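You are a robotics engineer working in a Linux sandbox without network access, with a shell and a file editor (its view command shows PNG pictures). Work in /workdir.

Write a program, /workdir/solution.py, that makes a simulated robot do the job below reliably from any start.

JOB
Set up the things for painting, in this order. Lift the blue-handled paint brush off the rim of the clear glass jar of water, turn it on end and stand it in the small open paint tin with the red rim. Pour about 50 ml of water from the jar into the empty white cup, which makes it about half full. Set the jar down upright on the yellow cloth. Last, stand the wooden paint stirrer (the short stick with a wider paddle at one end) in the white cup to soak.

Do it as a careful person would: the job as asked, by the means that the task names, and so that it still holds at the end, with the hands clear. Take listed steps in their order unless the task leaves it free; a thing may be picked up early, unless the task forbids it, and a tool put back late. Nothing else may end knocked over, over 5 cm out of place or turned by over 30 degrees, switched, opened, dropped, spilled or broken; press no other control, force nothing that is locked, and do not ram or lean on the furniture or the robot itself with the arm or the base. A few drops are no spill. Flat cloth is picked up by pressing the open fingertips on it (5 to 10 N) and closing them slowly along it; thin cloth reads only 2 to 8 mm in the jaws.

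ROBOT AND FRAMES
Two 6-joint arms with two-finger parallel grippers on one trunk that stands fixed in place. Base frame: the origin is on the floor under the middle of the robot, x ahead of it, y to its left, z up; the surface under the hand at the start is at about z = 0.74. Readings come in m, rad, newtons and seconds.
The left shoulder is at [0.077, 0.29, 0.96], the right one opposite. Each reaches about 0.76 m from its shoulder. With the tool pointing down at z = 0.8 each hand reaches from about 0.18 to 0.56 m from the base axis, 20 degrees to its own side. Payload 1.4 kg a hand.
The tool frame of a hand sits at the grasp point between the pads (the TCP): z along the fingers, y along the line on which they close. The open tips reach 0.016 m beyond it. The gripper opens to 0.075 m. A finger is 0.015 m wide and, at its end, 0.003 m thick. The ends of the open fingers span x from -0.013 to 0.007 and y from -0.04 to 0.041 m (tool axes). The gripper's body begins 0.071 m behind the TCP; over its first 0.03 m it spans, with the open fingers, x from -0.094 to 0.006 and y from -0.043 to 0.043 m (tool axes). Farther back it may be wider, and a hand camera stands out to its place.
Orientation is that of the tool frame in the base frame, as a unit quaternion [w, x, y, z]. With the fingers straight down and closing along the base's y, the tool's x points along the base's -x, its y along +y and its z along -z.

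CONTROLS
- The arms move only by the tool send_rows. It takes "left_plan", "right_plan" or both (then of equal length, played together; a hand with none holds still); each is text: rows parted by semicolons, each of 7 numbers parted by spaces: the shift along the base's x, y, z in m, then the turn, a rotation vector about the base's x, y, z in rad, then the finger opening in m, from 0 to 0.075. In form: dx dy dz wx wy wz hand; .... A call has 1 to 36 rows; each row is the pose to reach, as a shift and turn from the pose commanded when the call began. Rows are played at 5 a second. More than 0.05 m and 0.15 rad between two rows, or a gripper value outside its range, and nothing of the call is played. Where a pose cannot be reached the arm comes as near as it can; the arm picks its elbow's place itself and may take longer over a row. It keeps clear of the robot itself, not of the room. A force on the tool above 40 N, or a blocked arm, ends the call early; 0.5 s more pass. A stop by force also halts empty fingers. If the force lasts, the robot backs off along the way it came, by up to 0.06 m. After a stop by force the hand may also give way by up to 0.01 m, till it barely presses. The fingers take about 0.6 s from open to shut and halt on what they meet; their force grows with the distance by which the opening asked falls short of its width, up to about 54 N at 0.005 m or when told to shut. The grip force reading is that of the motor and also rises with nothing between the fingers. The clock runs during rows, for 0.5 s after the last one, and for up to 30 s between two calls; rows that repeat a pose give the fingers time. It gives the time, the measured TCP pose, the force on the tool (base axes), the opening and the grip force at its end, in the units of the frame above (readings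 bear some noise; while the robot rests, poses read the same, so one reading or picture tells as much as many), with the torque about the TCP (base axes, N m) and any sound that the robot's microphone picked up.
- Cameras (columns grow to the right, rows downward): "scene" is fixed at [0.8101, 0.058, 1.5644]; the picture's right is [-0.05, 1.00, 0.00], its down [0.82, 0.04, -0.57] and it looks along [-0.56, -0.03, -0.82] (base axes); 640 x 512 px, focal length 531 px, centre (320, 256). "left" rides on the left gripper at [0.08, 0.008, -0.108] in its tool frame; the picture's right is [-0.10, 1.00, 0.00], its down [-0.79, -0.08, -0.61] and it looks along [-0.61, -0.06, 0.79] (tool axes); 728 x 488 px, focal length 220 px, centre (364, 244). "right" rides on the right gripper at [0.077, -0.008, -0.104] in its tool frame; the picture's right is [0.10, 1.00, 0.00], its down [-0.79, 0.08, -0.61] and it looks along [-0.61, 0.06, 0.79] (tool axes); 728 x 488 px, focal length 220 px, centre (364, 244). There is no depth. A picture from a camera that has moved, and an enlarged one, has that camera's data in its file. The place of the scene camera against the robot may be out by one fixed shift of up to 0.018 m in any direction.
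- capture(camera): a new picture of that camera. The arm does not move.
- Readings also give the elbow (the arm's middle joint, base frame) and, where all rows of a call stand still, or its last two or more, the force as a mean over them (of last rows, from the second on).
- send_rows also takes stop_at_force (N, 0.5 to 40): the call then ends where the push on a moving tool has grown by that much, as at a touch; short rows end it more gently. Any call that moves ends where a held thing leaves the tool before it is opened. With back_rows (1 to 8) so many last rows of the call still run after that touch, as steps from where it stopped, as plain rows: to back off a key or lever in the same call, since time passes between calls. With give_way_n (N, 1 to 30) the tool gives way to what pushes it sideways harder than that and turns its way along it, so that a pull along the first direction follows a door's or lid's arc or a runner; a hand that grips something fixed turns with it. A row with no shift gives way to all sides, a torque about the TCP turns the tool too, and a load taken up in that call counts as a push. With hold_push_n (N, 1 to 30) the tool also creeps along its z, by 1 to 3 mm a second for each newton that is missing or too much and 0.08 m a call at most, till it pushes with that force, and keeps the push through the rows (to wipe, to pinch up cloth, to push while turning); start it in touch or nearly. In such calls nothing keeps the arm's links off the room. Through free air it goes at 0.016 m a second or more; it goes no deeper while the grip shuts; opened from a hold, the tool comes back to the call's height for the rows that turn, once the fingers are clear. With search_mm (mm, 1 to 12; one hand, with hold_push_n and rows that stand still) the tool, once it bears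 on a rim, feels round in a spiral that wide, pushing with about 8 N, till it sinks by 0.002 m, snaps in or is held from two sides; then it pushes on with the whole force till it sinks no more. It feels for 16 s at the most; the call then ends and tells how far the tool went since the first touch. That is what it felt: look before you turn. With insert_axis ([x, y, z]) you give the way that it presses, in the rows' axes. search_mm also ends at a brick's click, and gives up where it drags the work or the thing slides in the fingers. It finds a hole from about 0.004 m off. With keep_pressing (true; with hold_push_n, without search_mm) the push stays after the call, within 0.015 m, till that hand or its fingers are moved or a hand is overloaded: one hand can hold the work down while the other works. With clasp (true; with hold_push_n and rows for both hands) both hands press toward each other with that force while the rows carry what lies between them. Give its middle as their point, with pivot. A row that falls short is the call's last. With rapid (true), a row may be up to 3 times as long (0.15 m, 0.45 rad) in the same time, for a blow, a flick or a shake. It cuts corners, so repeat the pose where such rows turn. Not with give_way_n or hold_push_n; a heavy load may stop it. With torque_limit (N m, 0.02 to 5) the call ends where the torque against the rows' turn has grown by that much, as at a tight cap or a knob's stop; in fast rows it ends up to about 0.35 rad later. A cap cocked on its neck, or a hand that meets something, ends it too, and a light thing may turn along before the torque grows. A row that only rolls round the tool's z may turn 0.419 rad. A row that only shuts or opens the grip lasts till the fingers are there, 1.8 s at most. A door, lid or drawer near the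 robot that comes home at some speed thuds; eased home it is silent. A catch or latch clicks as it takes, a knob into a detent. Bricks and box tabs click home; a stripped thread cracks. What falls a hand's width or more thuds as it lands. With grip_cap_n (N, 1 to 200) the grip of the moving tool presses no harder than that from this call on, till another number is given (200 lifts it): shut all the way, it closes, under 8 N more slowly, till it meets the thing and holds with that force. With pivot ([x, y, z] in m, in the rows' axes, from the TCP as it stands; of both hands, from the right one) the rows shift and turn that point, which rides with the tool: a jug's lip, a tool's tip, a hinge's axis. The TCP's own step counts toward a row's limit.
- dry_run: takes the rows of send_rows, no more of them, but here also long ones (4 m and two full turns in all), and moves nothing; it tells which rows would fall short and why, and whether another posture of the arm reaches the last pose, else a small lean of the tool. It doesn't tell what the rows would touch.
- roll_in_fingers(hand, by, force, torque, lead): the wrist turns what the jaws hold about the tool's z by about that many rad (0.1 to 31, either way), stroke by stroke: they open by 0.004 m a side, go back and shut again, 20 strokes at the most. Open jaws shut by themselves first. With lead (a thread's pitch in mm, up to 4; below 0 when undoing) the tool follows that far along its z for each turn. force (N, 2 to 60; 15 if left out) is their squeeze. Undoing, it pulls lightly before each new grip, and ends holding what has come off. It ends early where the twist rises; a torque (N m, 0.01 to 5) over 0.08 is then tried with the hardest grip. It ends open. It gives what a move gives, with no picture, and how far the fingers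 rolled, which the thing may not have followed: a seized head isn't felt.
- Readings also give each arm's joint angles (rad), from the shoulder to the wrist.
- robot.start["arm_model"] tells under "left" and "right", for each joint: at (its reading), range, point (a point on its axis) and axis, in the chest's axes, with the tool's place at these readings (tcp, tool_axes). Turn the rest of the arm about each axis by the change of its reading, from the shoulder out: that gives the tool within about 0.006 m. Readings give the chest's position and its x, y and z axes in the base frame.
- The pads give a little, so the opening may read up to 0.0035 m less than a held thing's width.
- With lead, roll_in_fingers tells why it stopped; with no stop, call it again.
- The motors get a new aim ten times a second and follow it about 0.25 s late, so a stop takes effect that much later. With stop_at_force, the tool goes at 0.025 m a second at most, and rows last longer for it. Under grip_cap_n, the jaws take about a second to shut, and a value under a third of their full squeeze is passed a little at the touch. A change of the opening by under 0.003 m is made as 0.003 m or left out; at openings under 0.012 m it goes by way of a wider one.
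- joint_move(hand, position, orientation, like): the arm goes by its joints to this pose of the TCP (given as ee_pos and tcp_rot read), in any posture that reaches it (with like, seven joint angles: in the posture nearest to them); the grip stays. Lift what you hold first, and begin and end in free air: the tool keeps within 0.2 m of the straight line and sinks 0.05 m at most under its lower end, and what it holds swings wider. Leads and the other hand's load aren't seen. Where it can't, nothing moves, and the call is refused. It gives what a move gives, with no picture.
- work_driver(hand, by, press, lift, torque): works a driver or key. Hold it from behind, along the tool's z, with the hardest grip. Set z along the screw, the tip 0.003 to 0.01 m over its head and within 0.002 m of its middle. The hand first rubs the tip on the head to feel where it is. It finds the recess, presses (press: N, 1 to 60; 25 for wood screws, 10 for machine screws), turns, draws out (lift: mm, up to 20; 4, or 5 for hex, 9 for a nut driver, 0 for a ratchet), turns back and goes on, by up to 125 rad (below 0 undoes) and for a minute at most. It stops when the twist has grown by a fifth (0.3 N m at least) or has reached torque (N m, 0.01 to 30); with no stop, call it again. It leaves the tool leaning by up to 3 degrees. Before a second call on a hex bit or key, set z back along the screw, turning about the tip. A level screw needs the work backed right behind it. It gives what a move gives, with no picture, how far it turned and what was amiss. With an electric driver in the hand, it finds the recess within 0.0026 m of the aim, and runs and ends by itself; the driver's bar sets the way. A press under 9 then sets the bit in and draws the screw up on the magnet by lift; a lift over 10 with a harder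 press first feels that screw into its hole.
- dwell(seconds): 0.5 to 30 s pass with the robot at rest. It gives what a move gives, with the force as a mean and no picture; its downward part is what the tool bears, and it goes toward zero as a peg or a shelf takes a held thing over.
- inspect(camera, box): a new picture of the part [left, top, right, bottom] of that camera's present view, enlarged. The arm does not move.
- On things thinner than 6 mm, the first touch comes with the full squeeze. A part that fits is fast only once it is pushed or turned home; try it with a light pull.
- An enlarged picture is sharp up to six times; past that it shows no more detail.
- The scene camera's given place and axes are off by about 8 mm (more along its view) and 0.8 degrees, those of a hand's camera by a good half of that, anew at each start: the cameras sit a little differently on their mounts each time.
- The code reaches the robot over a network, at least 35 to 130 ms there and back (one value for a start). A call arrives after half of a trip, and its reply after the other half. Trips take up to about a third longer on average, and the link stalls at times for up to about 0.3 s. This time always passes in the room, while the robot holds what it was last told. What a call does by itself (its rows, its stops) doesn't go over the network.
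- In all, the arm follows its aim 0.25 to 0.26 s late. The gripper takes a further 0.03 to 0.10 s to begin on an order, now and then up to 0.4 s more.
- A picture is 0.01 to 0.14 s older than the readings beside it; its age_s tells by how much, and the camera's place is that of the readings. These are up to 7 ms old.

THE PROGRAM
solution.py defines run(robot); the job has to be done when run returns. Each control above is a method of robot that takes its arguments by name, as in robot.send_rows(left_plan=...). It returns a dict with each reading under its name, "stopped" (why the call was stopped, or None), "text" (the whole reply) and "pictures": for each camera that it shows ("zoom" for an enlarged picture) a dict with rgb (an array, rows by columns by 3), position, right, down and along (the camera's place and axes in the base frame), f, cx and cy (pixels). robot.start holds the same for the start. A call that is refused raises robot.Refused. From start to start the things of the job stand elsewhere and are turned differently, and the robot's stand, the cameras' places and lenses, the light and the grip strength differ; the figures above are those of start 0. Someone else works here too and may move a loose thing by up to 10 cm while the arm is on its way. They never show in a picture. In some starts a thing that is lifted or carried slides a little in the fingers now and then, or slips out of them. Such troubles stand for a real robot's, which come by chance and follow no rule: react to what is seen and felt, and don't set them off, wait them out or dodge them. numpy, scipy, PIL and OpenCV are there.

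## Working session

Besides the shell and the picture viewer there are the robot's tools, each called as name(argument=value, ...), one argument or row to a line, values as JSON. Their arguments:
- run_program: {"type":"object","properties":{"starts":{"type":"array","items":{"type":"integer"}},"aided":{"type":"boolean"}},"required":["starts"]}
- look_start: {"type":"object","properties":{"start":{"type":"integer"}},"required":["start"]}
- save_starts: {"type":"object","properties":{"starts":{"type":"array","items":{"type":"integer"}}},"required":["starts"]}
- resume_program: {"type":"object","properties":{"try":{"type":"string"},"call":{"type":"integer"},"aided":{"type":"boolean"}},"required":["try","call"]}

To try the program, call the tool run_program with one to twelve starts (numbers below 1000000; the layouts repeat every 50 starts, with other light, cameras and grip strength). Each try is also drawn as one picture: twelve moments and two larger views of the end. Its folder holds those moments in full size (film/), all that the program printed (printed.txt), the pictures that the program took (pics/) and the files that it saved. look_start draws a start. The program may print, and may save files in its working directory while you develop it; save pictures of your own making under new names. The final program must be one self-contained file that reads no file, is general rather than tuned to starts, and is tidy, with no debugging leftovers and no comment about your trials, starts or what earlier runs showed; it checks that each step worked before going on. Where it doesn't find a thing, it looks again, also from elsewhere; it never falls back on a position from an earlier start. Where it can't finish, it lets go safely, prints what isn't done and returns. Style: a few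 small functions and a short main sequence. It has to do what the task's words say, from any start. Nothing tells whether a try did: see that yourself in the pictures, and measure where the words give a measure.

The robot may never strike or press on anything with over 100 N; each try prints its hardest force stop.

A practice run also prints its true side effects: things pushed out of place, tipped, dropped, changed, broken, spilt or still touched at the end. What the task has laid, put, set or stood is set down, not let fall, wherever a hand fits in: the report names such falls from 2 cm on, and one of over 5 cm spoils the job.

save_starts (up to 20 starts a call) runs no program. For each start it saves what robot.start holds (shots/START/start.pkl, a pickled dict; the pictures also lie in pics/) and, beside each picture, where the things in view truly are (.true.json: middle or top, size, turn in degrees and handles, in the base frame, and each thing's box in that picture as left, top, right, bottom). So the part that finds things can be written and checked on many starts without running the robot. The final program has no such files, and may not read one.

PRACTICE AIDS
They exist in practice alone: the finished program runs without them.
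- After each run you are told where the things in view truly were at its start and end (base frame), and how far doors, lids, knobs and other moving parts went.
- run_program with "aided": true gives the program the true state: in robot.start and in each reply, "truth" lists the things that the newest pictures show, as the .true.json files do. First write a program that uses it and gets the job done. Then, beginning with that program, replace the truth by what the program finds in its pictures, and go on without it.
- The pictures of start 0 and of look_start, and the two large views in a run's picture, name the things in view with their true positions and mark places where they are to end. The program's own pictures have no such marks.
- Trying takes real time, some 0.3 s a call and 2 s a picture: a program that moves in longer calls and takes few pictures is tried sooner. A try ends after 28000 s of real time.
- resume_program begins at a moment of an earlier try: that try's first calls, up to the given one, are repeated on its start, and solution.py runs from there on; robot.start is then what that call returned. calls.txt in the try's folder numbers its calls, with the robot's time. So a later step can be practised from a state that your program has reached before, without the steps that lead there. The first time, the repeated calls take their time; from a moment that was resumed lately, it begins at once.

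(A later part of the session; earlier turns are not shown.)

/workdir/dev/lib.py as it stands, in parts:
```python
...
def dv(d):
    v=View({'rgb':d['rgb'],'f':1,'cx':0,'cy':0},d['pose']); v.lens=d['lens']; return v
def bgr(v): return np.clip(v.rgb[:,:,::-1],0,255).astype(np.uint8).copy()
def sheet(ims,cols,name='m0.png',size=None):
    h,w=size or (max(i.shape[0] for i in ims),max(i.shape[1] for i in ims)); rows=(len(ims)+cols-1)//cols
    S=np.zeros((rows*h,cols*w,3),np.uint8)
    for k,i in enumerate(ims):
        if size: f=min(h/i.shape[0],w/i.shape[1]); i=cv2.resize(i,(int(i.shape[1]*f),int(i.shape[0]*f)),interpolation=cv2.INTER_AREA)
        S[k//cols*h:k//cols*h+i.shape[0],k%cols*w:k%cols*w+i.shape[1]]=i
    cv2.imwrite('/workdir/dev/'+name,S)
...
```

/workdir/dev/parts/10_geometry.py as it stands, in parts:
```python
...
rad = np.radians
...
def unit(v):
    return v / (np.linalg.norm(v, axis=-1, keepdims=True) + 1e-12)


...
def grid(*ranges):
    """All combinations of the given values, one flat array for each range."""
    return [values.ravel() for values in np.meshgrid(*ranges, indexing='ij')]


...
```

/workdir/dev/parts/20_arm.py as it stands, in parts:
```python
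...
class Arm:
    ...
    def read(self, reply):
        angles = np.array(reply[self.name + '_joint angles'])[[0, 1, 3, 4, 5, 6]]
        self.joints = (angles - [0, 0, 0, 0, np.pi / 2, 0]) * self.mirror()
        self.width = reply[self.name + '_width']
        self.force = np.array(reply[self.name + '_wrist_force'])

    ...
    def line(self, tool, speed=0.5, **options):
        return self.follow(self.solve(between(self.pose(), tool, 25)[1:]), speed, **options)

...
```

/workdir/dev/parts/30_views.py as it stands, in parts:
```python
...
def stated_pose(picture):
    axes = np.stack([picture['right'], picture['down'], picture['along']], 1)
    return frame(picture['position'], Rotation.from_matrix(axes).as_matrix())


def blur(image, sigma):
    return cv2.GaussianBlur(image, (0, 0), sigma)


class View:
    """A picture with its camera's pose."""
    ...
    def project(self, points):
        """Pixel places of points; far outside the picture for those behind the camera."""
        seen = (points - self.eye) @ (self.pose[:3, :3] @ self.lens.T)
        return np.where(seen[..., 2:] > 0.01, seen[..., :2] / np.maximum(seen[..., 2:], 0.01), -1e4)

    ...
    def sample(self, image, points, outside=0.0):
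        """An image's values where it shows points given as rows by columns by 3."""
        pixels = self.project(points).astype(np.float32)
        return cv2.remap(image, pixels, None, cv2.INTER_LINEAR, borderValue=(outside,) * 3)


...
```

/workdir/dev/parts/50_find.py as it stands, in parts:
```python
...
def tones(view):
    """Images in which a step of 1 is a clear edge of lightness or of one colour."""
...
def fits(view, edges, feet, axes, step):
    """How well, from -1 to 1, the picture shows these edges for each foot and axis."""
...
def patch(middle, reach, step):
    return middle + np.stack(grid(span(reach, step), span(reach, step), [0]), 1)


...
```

```bash
cd /workdir/dev; cat parts/30_views.py parts/40_rig.py
```

```text
# ---------------------------------------------------------------- pictures

def stated_pose(picture):
    axes = np.stack([picture['right'], picture['down'], picture['along']], 1)
    return frame(picture['position'], Rotation.from_matrix(axes).as_matrix())


def blur(image, sigma):
    return cv2.GaussianBlur(image, (0, 0), sigma)


class View:
    """A picture with its camera's pose."""

    def __init__(self, picture, pose, balance=1.0):
        self.rgb = (picture['rgb'] / balance).astype(np.float32)
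        self.lens = np.array([[picture['f'], 0, picture['cx'] - 0.5],
                              [0, picture['f'], picture['cy'] - 0.5], [0, 0, 1]])
        self.pose = pose

    @property
    def eye(self):
        return self.pose[:3, 3]

    def project(self, points):
        """Pixel places of points; far outside the picture for those behind the camera."""
        seen = (points - self.eye) @ (self.pose[:3, :3] @ self.lens.T)
        return np.where(seen[..., 2:] > 0.01, seen[..., :2] / np.maximum(seen[..., 2:], 0.01), -1e4)

    def ground(self, pixels, height=BENCH):
        """Where the rays through these pixels meet a level."""
        rays = np.c_[pixels, np.ones(len(pixels))] @ (self.pose[:3, :3] @ np.linalg.inv(self.lens)).T
        return self.eye + rays * (height - self.eye[2]) / rays[:, 2:]

    def sample(self, image, points, outside=0.0):
        """An image's values where it shows points given as rows by columns by 3."""
        pixels = self.project(points).astype(np.float32)
        return cv2.remap(image, pixels, None, cv2.INTER_LINEAR, borderValue=(outside,) * 3)


CELL = 0.0015
PLAN = np.stack(np.meshgrid(np.arange(0.12, 0.9, CELL), np.arange(-0.55, 0.6, CELL), [BENCH], indexing='ij'), -1)[:, :, 0]


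def cell_of(points):
    return (points[..., :2] - PLAN[0, 0, :2]) / CELL


def colour_cast(view):
    """The tint that the camera gives to the dark grey bench."""
    colours = view.sample(blur(view.rgb, 1.5), PLAN[60:400:4, 100:650:4]).reshape(-1, 3)
    colours = colours[colours.min(1) > 5]
    colours = colours[colours.sum(1) < np.percentile(colours.sum(1), 60)]
    return np.median(colours / colours.mean(1, keepdims=True), 0)


def bare_bench(view):
    """Which cells of the plan show something dark, grey and smooth."""
    rgb = blur(view.rgb, 1.0)
    light = np.log(rgb.mean(2) + 10)
    edge = np.hypot(cv2.Sobel(light, -1, 1, 0), cv2.Sobel(light, -1, 0, 1)) / 8
    bare = (edge < 0.075) & (np.ptp(rgb, axis=2) < 0.33 * (rgb.mean(2) + 25)) & (rgb.mean(2) < 175)
    bare = cv2.erode(bare.astype(np.float32), np.ones((3, 3)))
    steep = np.linalg.norm(PLAN - view.eye, axis=-1) < 3.2 * (view.eye[2] - BENCH)
    return ((view.sample(bare, PLAN) > 0.99) & steep).astype(np.float32)


def grain(view):
    """The mottling of the bench as seen from straight above, and where it is seen."""
    bare = bare_bench(view)
    light = view.sample(np.log(blur(view.rgb, 1.0).mean(2) + 10), PLAN) * bare
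    fine, coarse = (blur(light, sigma) / (blur(bare, sigma) + 1e-4) for sigma in (1.3, 6))
    detail = (fine - coarse) * bare
    spread = np.sqrt(blur(detail ** 2, 10) / (blur(bare, 10) + 1e-4))
    return np.clip(detail / (spread + 0.006), -2.5, 2.5), bare


def peak_offset(before, peak, after):
    return (before - after) / (2 * (before + after - 2 * peak) - 1e-9)


def match_grain(view, reference, reach, half=22):
    """Points on the bench where the view puts them, and where the reference does."""
    (detail, bare), (known, known_bare) = grain(view), reference
    known = np.pad(known, reach)
    pairs = []
    for i, j in itertools.product(*(range(0, size - 2 * half, half) for size in bare.shape)):
        patch = np.s_[i:i + 2 * half, j:j + 2 * half]
        shared = bare[patch] * known_bare[patch]
        if shared.mean() < 0.4:
            continue
        window = known[i:i + 2 * (half + reach), j:j + 2 * (half + reach)]
        fit = cv2.matchTemplate(window, detail[patch], cv2.TM_CCORR_NORMED)
        _, best, _, (b, a) = cv2.minMaxLoc(fit)
        if best > 0.4 and 0 < min(a, b) and max(a, b) < 2 * reach:
            shift = a - reach + peak_offset(*fit[a - 1:a + 2, b]), b - reach + peak_offset(*fit[a, b - 1:b + 2]), 0
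            middle = np.average(PLAN[patch].reshape(-1, 3), 0, shared.ravel())
            pairs.append((middle, middle + CELL * np.array(shift)))
    return np.reshape(pairs, (-1, 2, 3))


def agreeing(pairs, within):
    """Those pairs that one mapping of the plane explains, if there are enough of them."""
    if len(pairs) >= 12:
        _, good = cv2.findHomography(1e3 * pairs[:, 0, :2], 1e3 * pairs[:, 1, :2], cv2.RANSAC, 1e3 * within)
        if good is not None and good.sum() >= max(12, 0.3 * len(pairs)):
            return pairs[good.ravel() > 0]
    return pairs[:0]


# ---------------------------------------------------------------- calibration

ARM_DOUBT = np.r_[0.02, 0.02, 0.02, 0.05, 0.04, 0.04,           # joint zeros
                  0.008, 0.005, 0.004, 0.006, 0.014, 0.002,     # base pose
                  0.005, 0.005, 0.007, 0.008, 0.008, 0.008]     # camera pose
SCENE_DOUBT = np.r_[[0.015] * 3, [0.014] * 3]


class Rig:
    """Both arms and the three cameras, brought into one frame."""

    def __init__(self, robot):
        self.robot = robot
        self.arms = [Arm(robot, 'left'), Arm(robot, 'right')]
        self.pictures = dict(robot.start['pictures'])
        self.casts = {name: colour_cast(View(picture, stated_pose(picture)))
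                      for name, picture in self.pictures.items()}
        self.scene_errors = np.zeros(6)
        self.bench_view = None
        self.sightings = []

    def other(self, arm):
        return self.arms[1 - self.arms.index(arm)]

    def camera_pose(self, arm=None):
        if arm:
            return arm.pose() @ arm.mount()
        return stated_pose(self.pictures['scene']) @ nudge(self.scene_errors)

    def look(self, arm=None, at=None, size=0.1):
        """A picture from a hand's or the scene camera, enlarged round a point if one is given."""
        name, pose = arm.name if arm else 'scene', self.camera_pose(arm)
        if at is None:
            picture = self.robot.capture(camera=name)['pictures'][name]
        else:
            whole = View(self.pictures[name], pose)
            full = np.array(whole.rgb.shape[1::-1])
            pixels = whole.lens[0, 0] * size / max((at - whole.eye) @ pose[:3, 2], 0.05)
            box = full * np.clip(pixels / full[1], 1 / 6, 0.95)
            corner = np.clip(whole.project(at) - box / 2, 0, full - box)
            picture = self.robot.inspect(camera=name, box=[int(v) for v in (*corner, *(corner + box))])['pictures']['zoom']
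        return View(picture, pose, self.casts[name])

    def sight(self, arm):
        """Keeps a picture of the bench from where the hand is now."""
        view = self.look(arm)
        self.sightings.append({'arm': arm, 'joints': arm.bent(), 'view': view})
        return view

    def adopt(self, errors):
        self.arms[0].errors, self.arms[1].errors, self.scene_errors = np.split(errors, [18, 36])
        self.bench_view.pose = self.camera_pose()
        for arm in self.arms:
            own = [sighting for sighting in self.sightings if sighting['arm'] is arm]
            joints = np.array([sighting['joints'] for sighting in own]) + arm.errors[:6]
            for sighting, pose in zip(own, chain(arm.base(), joints)[-1] @ arm.mount()):
                sighting['view'].pose = pose

    def refit(self, reach, within, only=None):
        """Matches the sightings to the scene picture and fits all errors to the matches."""
        reference = grain(self.bench_view)
        for sighting in only or self.sightings:
            pairs = agreeing(match_grain(sighting['view'], reference, reach), within)
            sighting['pixels'] = sighting['view'].project(pairs[:, 0]), self.bench_view.project(pairs[:, 1])
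        doubt = np.r_[ARM_DOUBT, ARM_DOUBT, SCENE_DOUBT]

        def misfit(errors):
            self.adopt(errors)
            pixels = np.concatenate([(s['view'].project(self.bench_view.ground(s['pixels'][1])) - s['pixels'][0]).ravel()
                                     for s in self.sightings])
            return np.r_[pixels / (1 + pixels ** 2) ** 0.25 / 2, errors / doubt]

        start = np.r_[self.arms[0].errors, self.arms[1].errors, self.scene_errors]
        fit = least_squares(misfit, start, x_scale=doubt, max_nfev=25, ftol=1e-4)
        self.adopt(fit.x)
        return np.median(abs(fit.fun[:-len(doubt)])) * 2

    def matched(self, arm):
        return sum(len(s['pixels'][0]) >= 25 for s in self.sightings if s['arm'] is arm)


PARK = np.array([-0.1, -0.5, 1.85, 1.3, 0, 0])
SURVEY = np.array([[0.03, -0.06, 2.23, 0.72, -0.81, 0.5], [0.16, 0.16, 1.83, 1.28, 0.19, 1.9],
                   [0.54, 0.78, 0.89, 1.28, -0.41, 1.01], [0.61, 0.69, 1.22, 1.33, 0.71, -0.4],
                   [1.35, 0.43, 1.73, 1.28, 0.76, -1.26], [0.81, 0.23, 2.03, 0.84, 0.6, -1.54],
                   [1.2, 0.0, 2.44, -0.43, 0.17, -1.8], [0.68, -0.72, 2.46, 0.79, -0.22, -1.87]])


def calibrate(rig):
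    """Shows the bench to each hand's camera from several postures and fits the rig to it."""
    for arm in rig.arms:
        arm.follow([PARK * arm.mirror()])
    rig.bench_view = rig.look()
    for arm in rig.arms:
        for joints in SURVEY:
            arm.follow([joints * arm.mirror()])
            rig.sight(arm)
        arm.follow([PARK * arm.mirror()])
    for reach, within in ((45, 0.006), (16, 0.004), (5, 0.002)):
        misfit = rig.refit(reach, within)
        print(misfit, [len(s['pixels'][0]) for s in rig.sightings])
    if misfit > 1 or min(rig.matched(arm) for arm in rig.arms) < 4:
        raise Trouble('the cameras could not be calibrated on the bench')
```

```bash
cd /workdir/dev; cat parts/50_find.py; cat lib.py mk.sh e_close.py t2.py
```

```text
# ---------------------------------------------------------------- finding things
#
# A thing's outline is a list of edges (points, outward normals, tone). The points are
# given along the thing's axis, across the line of sight, and toward the camera.

def tones(view):
    """Images in which a step of 1 is a clear edge of lightness or of one colour."""
    r, g, b = np.moveaxis(view.rgb, 2, 0)
    total = r + g + b + 60
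    light = np.log(total / 3)
    return {'light': light / 0.35, 'any': light / 0.14,
            'red': np.maximum(r - np.maximum(g, b) - abs(g - b), 0) / total / 0.12,
            'blue': np.maximum(b - np.maximum(r, g), 0) / total / 0.09,
            'wood': np.maximum(np.minimum(r - b, 2.2 * (g - b) - 0.6 * (r - b)), 0) / total / 0.06}


def arc(radius, height, middle, half, tone, outward=1):
    """Part of a circle about the axis; angles are degrees from the side that faces the camera."""
    angle = rad(np.linspace(middle - half, middle + half, half // 5))
    out = np.c_[0 * angle, np.sin(angle), np.cos(angle)]
    return radius * out + height * X, outward * (out - np.cos(angle)[:, None] * X) * [0.7, 1, 0.7], tone


def flanks(foot, head, count, tone):
    """Both sides between two (radius, height) pairs."""
    radius, height = np.linspace(foot, head, count).T
    sign = np.repeat([1, -1], count)
    return np.c_[np.tile(height, 2), np.tile(radius, 2) * sign, 0 * sign], np.outer(sign, Y), tone


def end(height, half, outward, tone):
    across = np.linspace(-half, half, 5)
    return np.outer(across, Y) + height * X, np.tile(outward * X, (5, 1)), tone


class Shape:
    def __init__(self, name, radius, length, edges, rough, enough):
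        self.name, self.radius, self.length, self.edges = name, radius, length, edges
        self.rough, self.enough = rough, enough     # first search step; score that counts as found


CUP = Shape('cup', 0.027, 0.060, rough=0.002, enough=0.6, edges=[
    arc(0.027, 0.060, 180, 90, 'light'), arc(0.0195, 0.0, 0, 65, 'light'),
    flanks((0.0205, 0.008), (0.0265, 0.055), 7, 'light'), arc(0.0255, 0.060, 0, 45, 'light', 1 * -1)])
TIN = Shape('tin', 0.027, 0.045, rough=0.0012, enough=0.5, edges=[
    arc(0.027, 0.045, 180, 100, 'red'), arc(0.0235, 0.045, 0, 90, 'red', -1),
    arc(0.0225, 0.045, 0, 70, 'light'), arc(0.0262, 0.003, 0, 60, 'red')])
JAR = Shape('jar', 0.032, 0.085, rough=0.0012, enough=0.4, edges=[
    arc(0.031, 0.085, 0, 175, 'any'), arc(0.0295, 0.005, 0, 75, 'any'),
    flanks((0.032, 0.008), (0.032, 0.07), 10, 'any'), flanks((0.0295, 0.008), (0.0295, 0.03), 5, 'any')])
BRUSH = Shape('brush', 0.006, 0.158, rough=0.0025, enough=0.6, edges=[
    flanks((0.006, 0.054), (0.0045, 0.154), 12, 'blue'), end(0.050, 0.003, -1, 'blue'), end(0.158, 0.002, 1, 'blue'),
    end(0.0, 0.003, -1, 'wood'), end(0.024, 0.003, 1, 'wood')])
STIRRER = Shape('stirrer', 0.004, 0.122, rough=0.0025, enough=0.65, edges=[
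    flanks((0.004, 0.030), (0.004, 0.118), 11, 'wood'), flanks((0.007, 0.003), (0.007, 0.021), 4, 'wood'),
    end(0.0, 0.003, -1, 'wood'), end(0.122, 0.002, 1, 'wood')])


def fits(view, edges, feet, axes, step):
    """How well, from -1 to 1, the picture shows these edges for each foot and axis."""
    feet, axes = np.broadcast_arrays(feet, axes)
    pixels = step * view.lens[0, 0] / max(np.median((feet - view.eye) @ view.pose[:3, 2]), 0.05)
    images = {tone: blur(image, max(0.55 * pixels, 0.5)) for tone, image in tones(view).items()}
    across = unit(np.cross(view.eye - feet, axes))
    bases = np.stack([axes, across, np.cross(axes, across)], 1)
    total = np.zeros(len(feet))
    for (points, normals, tone), first in itertools.product(edges, range(0, len(feet), 20000)):
        part = slice(first, first + 20000)
        inside, outside = (view.sample(images[tone], feet[part, None] + (points + sign * step * normals) @ bases[part], np.nan)
                           for sign in (-1, 1))
        rise = np.nan_to_num(inside - outside)
        total[part] += np.tanh(1.3 * (abs(rise) if tone == 'any' else rise)).sum(1)
    return total / sum(len(points) for points, _, _ in edges)


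def best_fit(views, shape, feet, axes, step):
    """The score, foot and axis of the best candidate, averaged with its near equals."""
    feet, axes = np.broadcast_arrays(feet, axes)
    scores = np.mean([fits(view, shape.edges, feet, axes, step) for view in views], 0)
    top = scores.argmax()
    near = (np.linalg.norm(feet - feet[top], axis=1) < 3 * step) & (axes @ axes[top] > 0.99)
    weights = np.maximum(scores - scores[top] + 0.03, 0) * near
    return scores[top], np.average(feet, 0, weights), unit(np.average(axes, 0, weights))


def level(angle):
    return np.stack([np.cos(angle), np.sin(angle), 0 * angle], -1)


def patch(middle, reach, step):
    return middle + np.stack(grid(span(reach, step), span(reach, step), [0]), 1)


def fit_upright(views, shape, foot, reach):
    """Looks for a vessel standing within reach of a place."""
    score, foot, _ = best_fit(views, shape, patch(foot, reach, shape.rough), Z, shape.rough)
    return (score, *best_fit(views, shape, patch(foot, 0.003, 0.0004), Z, 0.0007)[1:])


def fit_lying(views, shape, middles, angles):
    """Looks for a level stick with its middle at one of these places."""
    which, angle = grid(np.arange(len(middles)), angles)
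    _, foot, axis = best_fit(views, shape, middles[which] - level(angle) * shape.length / 2, level(angle), shape.rough)
    along, across, angle = grid(span(0.005, 0.0007), span(0.003, 0.0005), np.arctan2(axis[1], axis[0]) + span(0.06, 0.01))
    middles = foot + np.outer(shape.length / 2 + along, axis) + np.outer(across, np.cross(Z, axis))
    return best_fit(views, shape, middles - level(angle) * shape.length / 2, level(angle), 0.0014)


import glob,pickle,json,time,sys,os
exec(''.join(open(f).read() for f in sorted(glob.glob('/workdir/dev/parts/*.py'))))
np.set_printoptions(precision=2,suppress=True,linewidth=200)
def tool(az,down,roll=0): return spin(2,rad(az))@spin(1,rad(90+down))@spin(2,rad(roll))
def dv(d):
    v=View({'rgb':d['rgb'],'f':1,'cx':0,'cy':0},d['pose']); v.lens=d['lens']; return v
def bgr(v): return np.clip(v.rgb[:,:,::-1],0,255).astype(np.uint8).copy()
def sheet(ims,cols,name='m0.png',size=None):
    h,w=size or (max(i.shape[0] for i in ims),max(i.shape[1] for i in ims)); rows=(len(ims)+cols-1)//cols
    S=np.zeros((rows*h,cols*w,3),np.uint8)
    for k,i in enumerate(ims):
        if size: f=min(h/i.shape[0],w/i.shape[1]); i=cv2.resize(i,(int(i.shape[1]*f),int(i.shape[0]*f)),interpolation=cv2.INTER_AREA)
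        S[k//cols*h:k//cols*h+i.shape[0],k%cols*w:k%cols*w+i.shape[1]]=i
    cv2.imwrite('/workdir/dev/'+name,S)
def draw(im,v,shape,foot,axis,col=(0,255,0),k=1):
    ac=unit(np.cross(v.eye-foot,axis)); B=np.stack([axis,ac,np.cross(axis,ac)])
    for p,n,t in shape.edges:
        for u in v.project(foot+p@B): cv2.circle(im,(int(round((u[0]+.5)*k*4-2)),int(round((u[1]+.5)*k*4-2))),5,col,-1,cv2.LINE_AA,2)
    return im
#!/bin/sh
cd /workdir/dev; cat parts/*.py "$@" > ../solution.py
import pickle,time
def tool(az,down,roll=0): return spin(2,rad(az))@spin(1,rad(90+down))@spin(2,rad(roll))
def vd(v): return dict(rgb=v.rgb.astype(np.float16),lens=v.lens,pose=v.pose)
def run(robot):
    np.set_printoptions(precision=1,suppress=True,linewidth=200)
    T={t['name']:t for t in robot.start['truth']}
    rig=Rig(robot); t=time.time(); calibrate(rig); print(time.time()-t)
    for a in rig.arms: print(np.degrees(a.errors[:6]),a.errors[6:9]*1e3,np.degrees(a.errors[9:12]),a.errors[12:15]*1e3)
    out={'truth':T,'scene':vd(rig.bench_view),'sight':[vd(s['view']) for s in rig.sightings]}
    for n in ['water jar','paint pot','mixing cup','paint stirrer','paint brush']:
        if n in T: out[n]=[vd(rig.look(None,np.array(T[n]['centre']),0.12 if n[6]!='b' else 0.17))]
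    for a,names in zip(rig.arms,[['paint pot','water jar'],['mixing cup']]):
        for n in names:
            c=np.array(T[n]['centre']); az=np.degrees(np.arctan2(*(c-a.base()[:3,3])[1::-1]))
            for down,back,z in ((90,0.0,0.9),(50,0.02,0.88)):
                P=frame((c[0]-back*np.cos(rad(az)),c[1]-back*np.sin(rad(az)),z))@tool(az,down)
                a.follow([a.solve(raised(P,0.05))]); e=[]
                for k in range(3): a.line(P); e.append(gap(a.pose(),P)[0]*1e3)
                v=rig.look(a); pr=agreeing(match_grain(v,grain(rig.bench_view),8),0.003)
                print(n,*e,'|',len(pr),np.mean(pr[:,1]-pr[:,0],0)[:2]*1e3 if len(pr) else '')
                out[n]+=[vd(rig.look(a,c,0.13))]
        a.follow([PARK*a.mirror()])
    pickle.dump(out,open('views.pkl','wb'))
exec(open('/workdir/dev/lib.py').read())
ims=[]
for s in (0,4):
  o=pickle.load(open(f'../runs/007_start{s}/views.pkl','rb')); T=o['truth']
  for n,sh in [('paint pot',TIN),('water jar',JAR),('mixing cup',CUP),('paint brush',BRUSH),('paint stirrer',STIRRER)]:
    c=np.array(T[n]['centre'])
    for k,d in enumerate(o[n]):
        v=dv(d); t=time.time()
        if sh in (BRUSH,STIRRER): r=fit_lying([v],sh,patch(c*[1,1,0]+Z*(0.831 if sh is BRUSH else 0.744),0.015,0.0025),np.arange(0,6.28,.07)); m=r[1]+r[2]*sh.length/2
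        else: r=fit_upright([v],sh,c*[1,1,0]+Z*.74,0.02); m=r[1]
        print(s,n,k,'%.2f'%r[0],(m-c)[:2]*1e3,'%.1f'%np.degrees(np.arctan2(-r[2][1],-r[2][0])),'%.2f'%(time.time()-t))
        if s==0 and k!=1: ims.append(draw(bgr(v),v,sh,*r[1:])[:500,-680:][:,:640])
sheet(ims,4,size=(500,500))
```

View /workdir/start0/pics/000_scene.png

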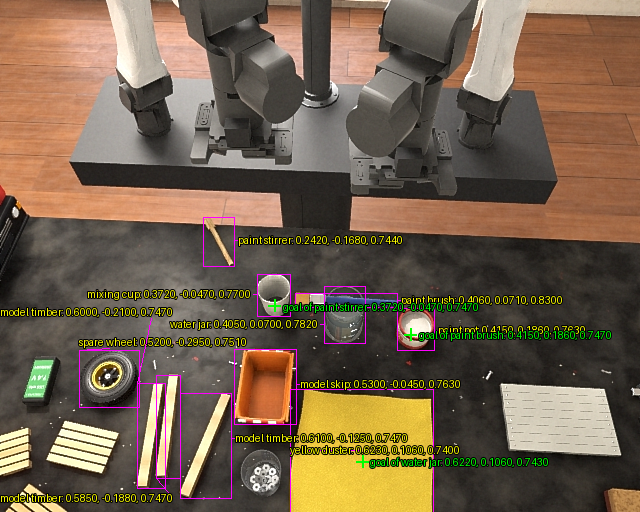

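```bash
cd /workdir/dev; cat > v6.py <<'E'
exec(open('/workdir/dev/lib.py').read())
ims=[]
for s in (0,4):
  o=pickle.load(open(f'../runs/007_start{s}/views.pkl','rb')); T=o['truth']
  for n in ['paint pot','water jar']:
    for k,d in enumerate(o[n]):
        v=dv(d); im=bgr(v); print(s,n,k,im.shape,v.lens[0,0],v.eye)
        if s==0: ims.append(im)
sheet(ims,3,size=(520,660))
print(json.dumps(T,indent=0,default=str).replace('\n',' '))
E
python v6.py
```

```text
0 paint pot 0 (512, 640, 3) 3163.1 [0.82 0.05 1.55]
0 paint pot 1 (488, 728, 3) 904.3 [0.34 0.22 1.01]
0 paint pot 2 (488, 728, 3) 672.6 [0.27 0.24 0.91]
0 water jar 0 (512, 640, 3) 3163.1 [0.82 0.05 1.55]
0 water jar 1 (488, 728, 3) 858.5 [0.34 0.12 1.01]
0 water jar 2 (488, 728, 3) 660.2 [0.28 0.16 0.91]
4 paint pot 0 (512, 640, 3) 3187.9 [0.83 0.44 1.44]
4 paint pot 1 (488, 728, 3) 867.8 [0.22 0.28 1.  ]
4 paint pot 2 (488, 728, 3) 729.7 [0.17 0.29 0.98]
4 water jar 0 (512, 640, 3) 3187.9 [0.83 0.44 1.44]
4 water jar 1 (488, 728, 3) 803.0 [0.35 0.16 1.  ]
4 water jar 2 (488, 728, 3) 617.4 [0.29 0.19 0.91]
{ "paint brush": { "name": "paint brush", "centre": [ 0.406, 0.121, 0.83 ], "size": [ 0.158, 0.018, 0.012 ], "yaw": -90.0, "tilt": 15, "foot_top_z": [ 0.821, 0.84 ] }, "paint pot": { "name": "paint pot", "centre": [ 0.29, 0.252, 0.763 ], "size": [ 0.054, 0.053, 0.045 ], "yaw": 41.0, "tilt": 0, "foot_top_z": [ 0.74, 0.785 ] }, "water jar": { "name": "water jar", "centre": [ 0.405, 0.12, 0.782 ], "size": [ 0.064, 0.064, 0.085 ], "yaw": -90.0, "tilt": 0, "foot_top_z": [ 0.74, 0.825 ] }, "mixing cup": { "name": "mixing cup", "centre": [ 0.423, -0.064, 0.77 ], "size": [ 0.054, 0.053, 0.06 ], "yaw": -130.0, "tilt": 0, "foot_top_z": [ 0.74, 0.8 ] }, "yellow duster": { "name": "yellow duster", "centre": [ 0.623, 0.156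, 0.74 ], "corners": [ [ 0.722, 0.253, 0.741 ], [ 0.523, 0.26, 0.741 ], [ 0.517, 0.062, 0.741 ], [ 0.716, 0.056, 0.742 ] ], "top_z": 0.742, "own_corners": [ [ 0.523, 0.26, 0.741 ], [ 0.517, 0.062, 0.741 ], [ 0.716, 0.056, 0.742 ], [ 0.722, 0.253, 0.741 ] ], "lies_open": 1.0 }, "paint stirrer": { "name": "paint stirrer", "centre": [ 0.286, -0.115, 0.744 ], "size": [ 0.122, 0.014, 0.008 ], "yaw": -83.0, "tilt": 0, "foot_top_z": [ 0.74, 0.748 ] }, "model skip": { "name": "model skip", "centre": [ 0.53, 0.005, 0.763 ], "size": [ 0.108, 0.086, 0.046 ], "yaw": 0.0, "tilt": 0, "foot_top_z": [ 0.74, 0.786 ] }, "spare wheel": { "name": "spare wheel", "centre": [ 0.52, -0.245, 0.751 ], "size": [ 0.086, 0.086, 0.022 ], "yaw": -90.0, "tilt": 0, "foot_top_z": [ 0.74, 0.762 ] }, "spare floor panel": { "name": "spare floor panel", "centre": [ 0.545, 0.45, 0.744 ], "size": [ 0.16, 0.1, 0.008 ], "yaw": -90.0, "tilt": 0, "foot_top_z": [ 0.74, 0.748 ] }, "model timber": { "name": "model timber", "centre": [ 0.6, -0.16, 0.747 ], "size": [ 0.014, 0.15, 0.014 ], "yaw": -86.0, "tilt": 0, "foot_top_z": [ 0.74, 0.754 ] } }
```

View /workdir/dev/m0.png

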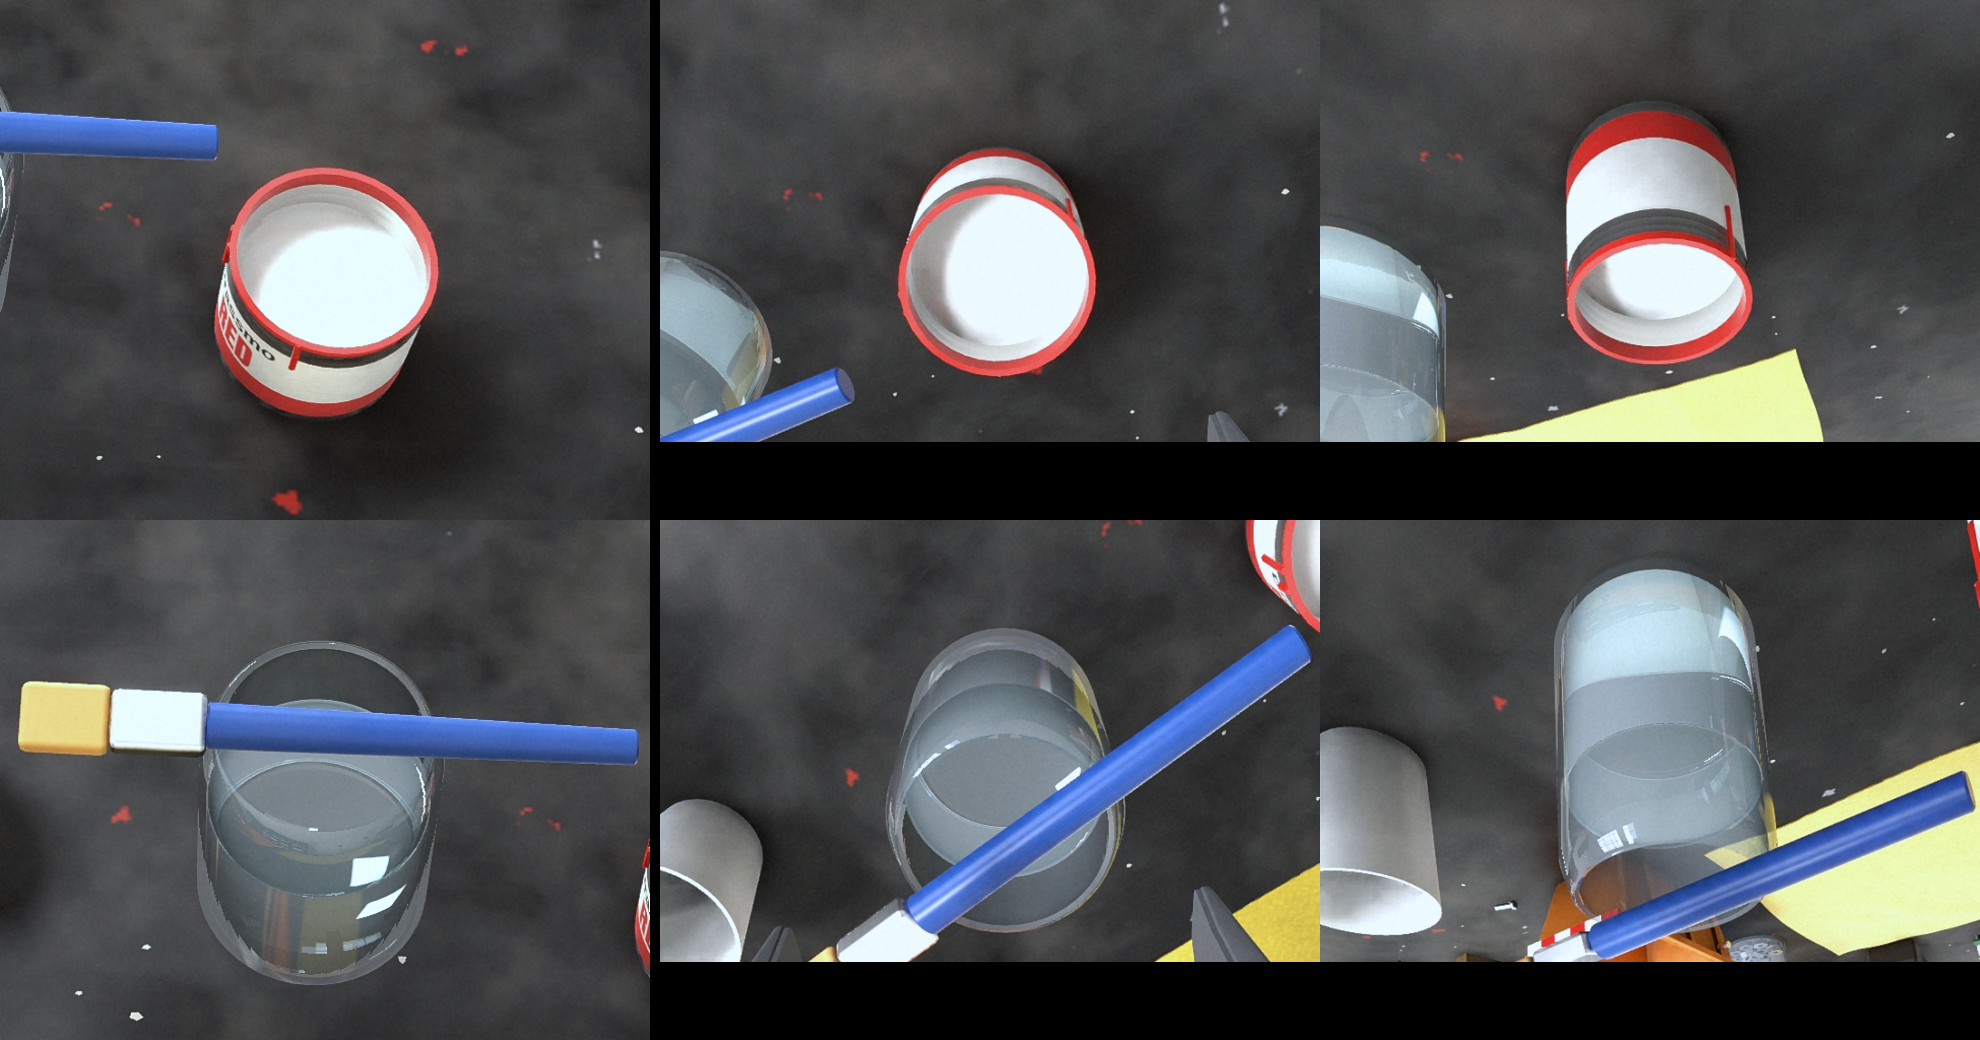

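```bash
cd /workdir/dev; cat > v7.py <<'E'
exec(open('/workdir/dev/lib.py').read())
# ring maps (r,h) of edge strength, averaged over views
def ringmap(v,foot,img,angs,rs,hs,step=0.0003):
    ac=unit(np.cross(v.eye-foot,Z)); B=np.stack([Z,ac,np.cross(Z,ac)])
    a=rad(angs); out=np.c_[0*a,np.sin(a),np.cos(a)]; n=(out-np.cos(a)[:,None]*X)*[.7,1,.7]
    R,H=grid(rs,hs); P=R[:,None,None]*out+H[:,None,None]*X
    i,o=[v.sample(img,foot+(P+s*step*n)@B) for s in (-1,1)]
    return np.tanh(2*abs(i-o)).mean(1).reshape(len(rs),len(hs))
ims=[]
for s in (0,4):
  o=pickle.load(open(f'../runs/007_start{s}/views.pkl','rb')); T=o['truth']
  for n,sh in [('paint pot',TIN),('water jar',JAR)]:
    vs=[dv(d) for d in o[n]]; c=np.array(T[n]['centre'])*[1,1,0]+Z*.74
    for k,v in enumerate(vs):
      # free circle fit at rim
      best=None
      for r in np.arange(0.025,0.0335,0.0005):
        e=[arc(r,sh.length,0,175,'red' if sh is TIN else 'any')]
        F=patch(c,0.016,0.0005); sc=fits(v,e,F,Z,0.0005); j=sc.argmax()
        if best is None or sc[j]>best[0]: best=(sc[j],r,F[j])
      print(s,n,k,'%.2f %.4f'%best[:2],(best[2]-c)*1e3)
      img=blur(tones(v)['any'],0.7)
      if sh is TIN: img=img*0.3+blur(tones(v)['red'],.7)
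      rs=np.arange(0.018,0.036,0.0001); hs=np.arange(-0.005,0.095,0.00025)
      m=ringmap(v,best[2],img,np.r_[np.linspace(-85,85,40),np.linspace(95,265,40)],rs,hs)
      im=cv2.cvtColor((np.clip(m.T[::-1]*300,0,255)).astype(np.uint8),cv2.COLOR_GRAY2BGR)
      for h in range(0,91,10): cv2.line(im,(0,int((95-h)*4)-1),(8,int((95-h)*4)-1),(0,255,0))
      for r in (20,25,30,35): cv2.line(im,((r-18)*10,0),((r-18)*10,10),(0,255,0))
      ims.append(im)
sheet([cv2.resize(i,None,fx=1.5,fy=1.5) for i in ims],6)
E
python v7.py
```

```text
0 paint pot 0 0.90 0.0285 [ 9.5 -3.   0. ]Traceback (most recent call last):
  File "/workdir/dev/v7.py", line 25, in <module>
    m=ringmap(v,best[2],img,np.r_[np.linspace(-85,85,40),np.linspace(95,265,40)],rs,hs)
  File "/workdir/dev/v7.py", line 7, in ringmap
    i,o=[v.sample(img,foot+(P+s*step*n)@B) for s in (-1,1)]
         ~~~~~~~~^^^^^^^^^^^^^^^^^^^^^^^^^
  File "<string>", line 277, in sample
cv2.error: OpenCV(4.12.0) /io/opencv/modules/imgproc/src/imgwarp.cpp:1713: error: (-215:Assertion failed) dst.cols < SHRT_MAX && dst.rows < SHRT_MAX && src.cols < SHRT_MAX && src.rows < SHRT_MAX in function 'remap'
```

View /workdir/dev/m0.png

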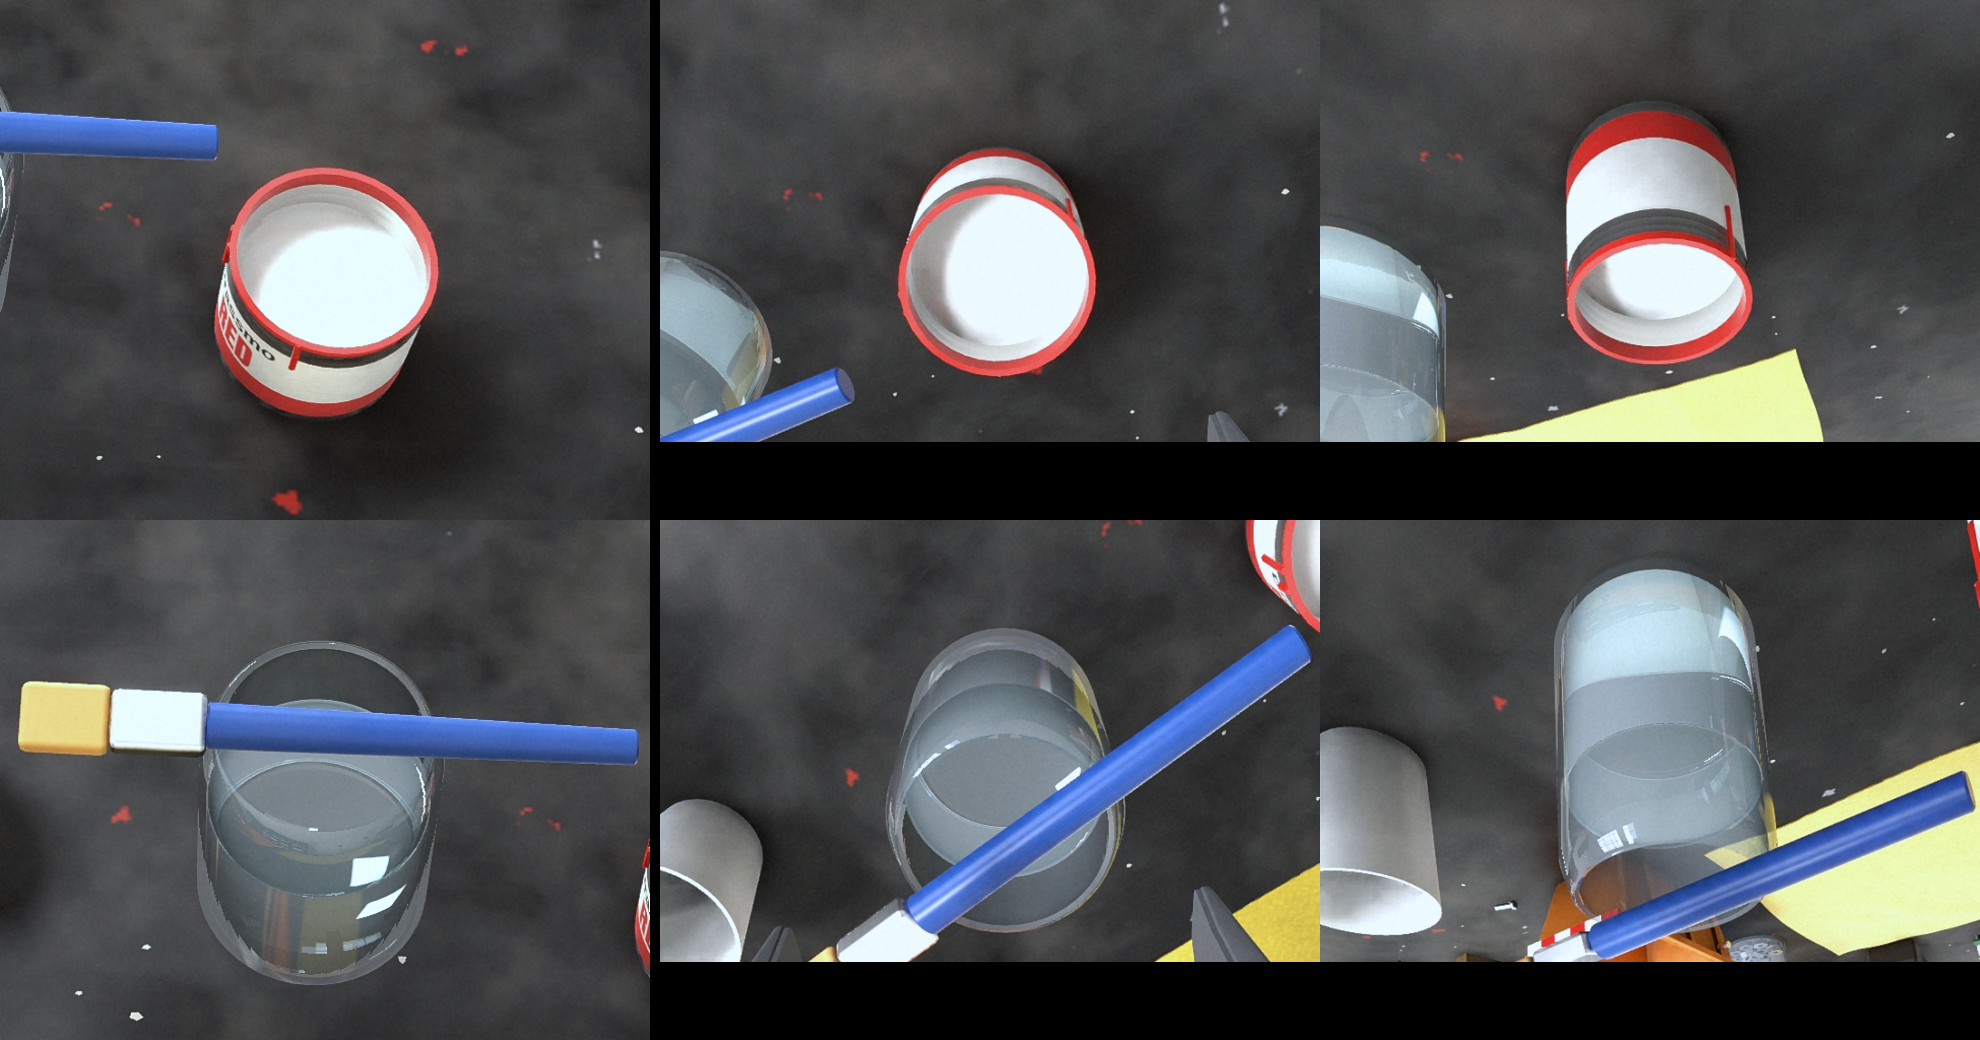

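```bash
cd /workdir/dev; sed -i 's/hs=np.arange(-0.005,0.095,0.00025)/hs=np.arange(-0.005,0.095,0.00025)[:400]/; s/    i,o=\[v.sample(img,foot+(P+s\*step\*n)@B) for s in (-1,1)\]/    i,o=[np.vstack([v.sample(img,foot+(q+s*step*n)@B) for q in np.array_split(P,4)]) for s in (-1,1)]/' v7.py; python v7.py
```

```text
0 paint pot 0 0.90 0.0285 [ 9.5 -3.   0. ]
0 paint pot 1 0.93 0.0280 [10.  -3.5  0. ]
0 paint pot 2 0.94 0.0285 [ 8.5 -3.   0. ]
0 water jar 0 0.73 0.0310 [14.  -3.5  0. ]
0 water jar 1 0.82 0.0255 [-1.5  4.5  0. ]
0 water jar 2 0.77 0.0265 [ 9.5 -4.   0. ]
4 paint pot 0 0.97 0.0280 [5. 0. 0.]
4 paint pot 1 0.97 0.0280 [6. 1. 0.]
4 paint pot 2 0.98 0.0280 [6. 1. 0.]
4 water jar 0 0.81 0.0265 [5. 0. 0.]
4 water jar 1 0.78 0.0280 [ 5.5 -1.   0. ]
4 water jar 2 0.68 0.0265 [ 5.5 -0.5  0. ]
```

View /workdir/dev/m0.png

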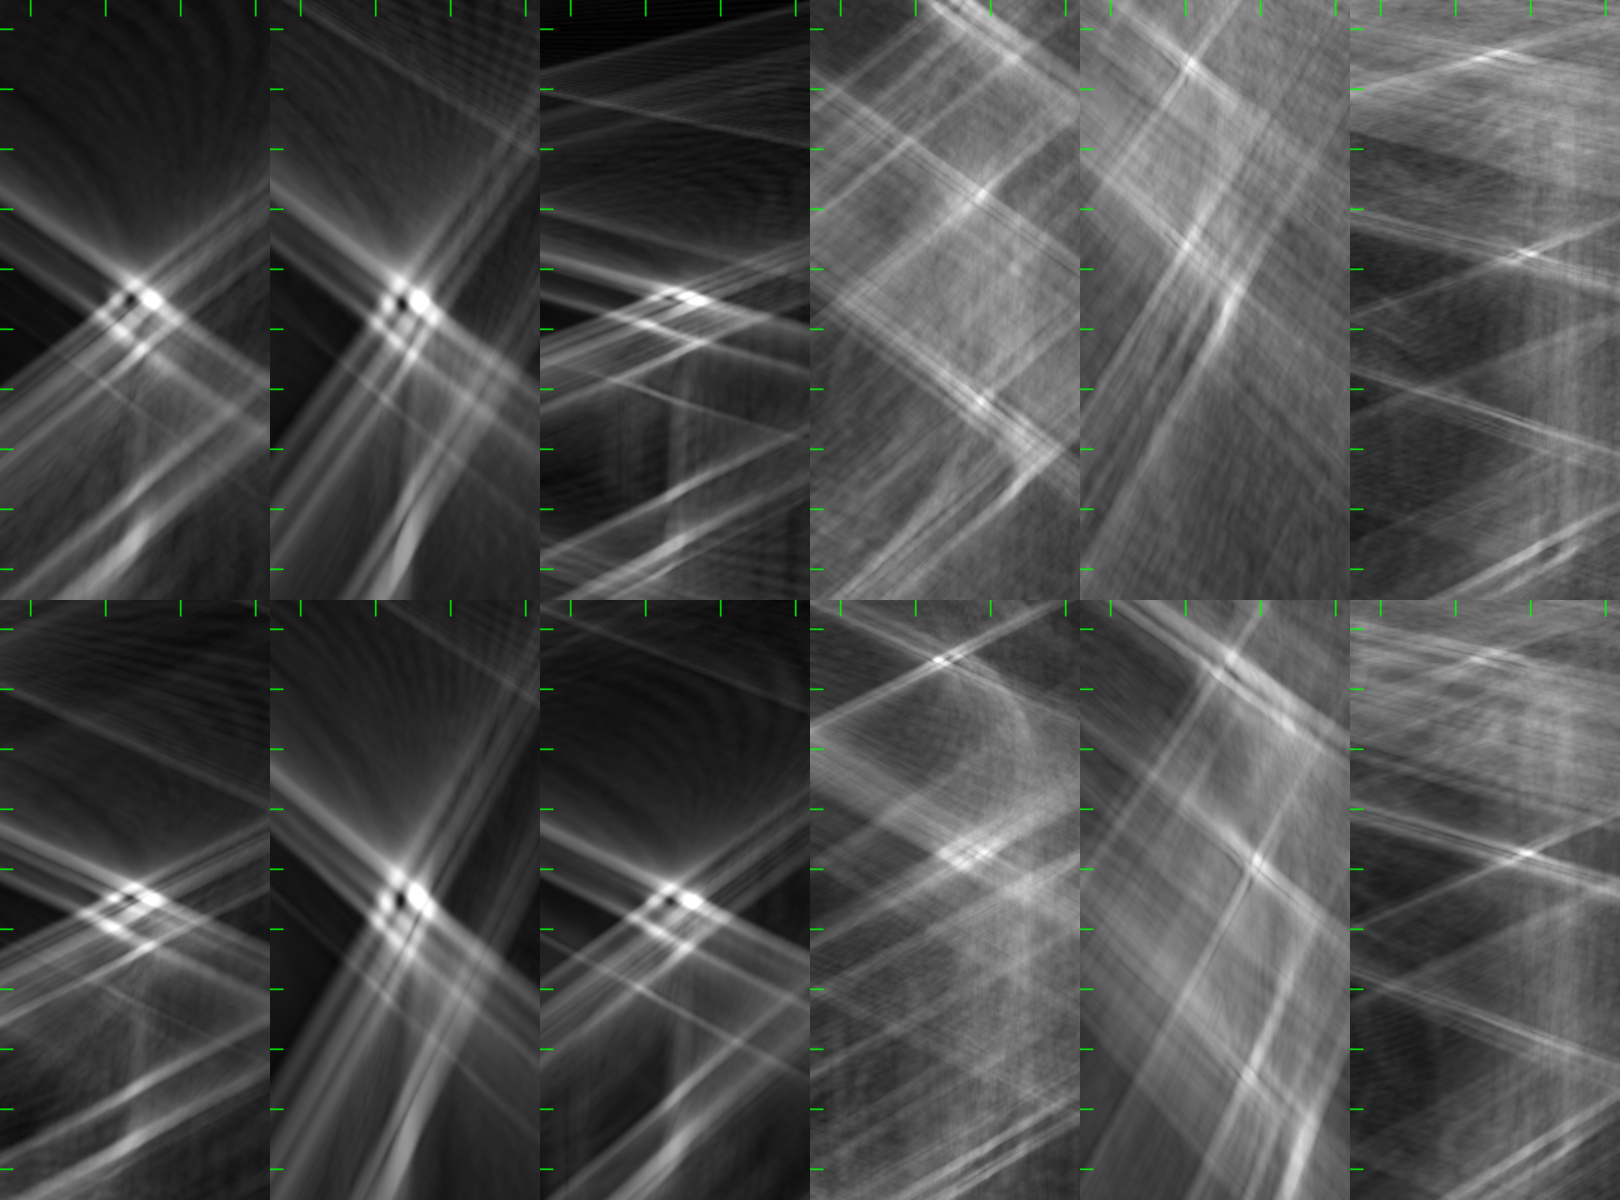

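```bash
cd /workdir/dev; cat > v8.py <<'E'
exec(open('/workdir/dev/lib.py').read())
ims=[]
eyes={}
for s in range(40):
    st=pickle.load(open(f'../shots/{s}/start.pkl','rb')); eyes[s]=np.array(st['pictures']['scene']['position'])
lo=min(eyes,key=lambda s:eyes[s][1]); hi=max(eyes,key=lambda s:eyes[s][1])
for s in (0,lo,hi):
    p=pickle.load(open(f'../shots/{s}/start.pkl','rb'))['pictures']['scene']; v=View(p,stated_pose(p)); im=bgr(v)
    C=np.stack(grid([-0.08,0.145],[-0.39,0.39],[0.835,0.895]),1); U=v.project(C)
    for i in range(8):
        for j in range(i):
            if (C[i]!=C[j]).sum()==1: cv2.line(im,tuple(U[i].astype(int)),tuple(U[j].astype(int)),(0,255,0),1)
    ims.append(im[:330]); print(s,v.eye)
sheet(ims,3)
tall={}
for s in range(40):
    for f in glob.glob(f'../shots/{s}/pics/*.true.json'):
        d=json.load(open(f)); d=d if isinstance(d,list) else d.get('things',d)
        for t in d:
            if 'foot_top_z' in t and t['foot_top_z'][1]>0.79 and t['name'] not in('paint brush','water jar','mixing cup'):
                tall.setdefault(t['name'],{})[s]=t['centre'][:2]+[t['foot_top_z'][1]]+t['size'][:2]+[t['yaw']]
for n,d in tall.items():
    a=np.array(list(d.values())); print(n,len(a),a.min(0),a.max(0))
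    if a[:,2].max()>0.85: print('   ',sorted([(round(v[1],2),round(v[0],2),v[5],k) for k,v in d.items()],key=lambda t:abs(t[0]))[:5])
E
python v8.py
```

```text
0 [0.81 0.06 1.56]
30 [ 0.81 -0.69  1.7 ]
31 [0.84 0.69 1.72]
cup of nuts 11 [  0.6   -0.09   0.8    0.05   0.05 -90.  ] [  0.66   0.01   0.8    0.05   0.05 -90.  ]
```

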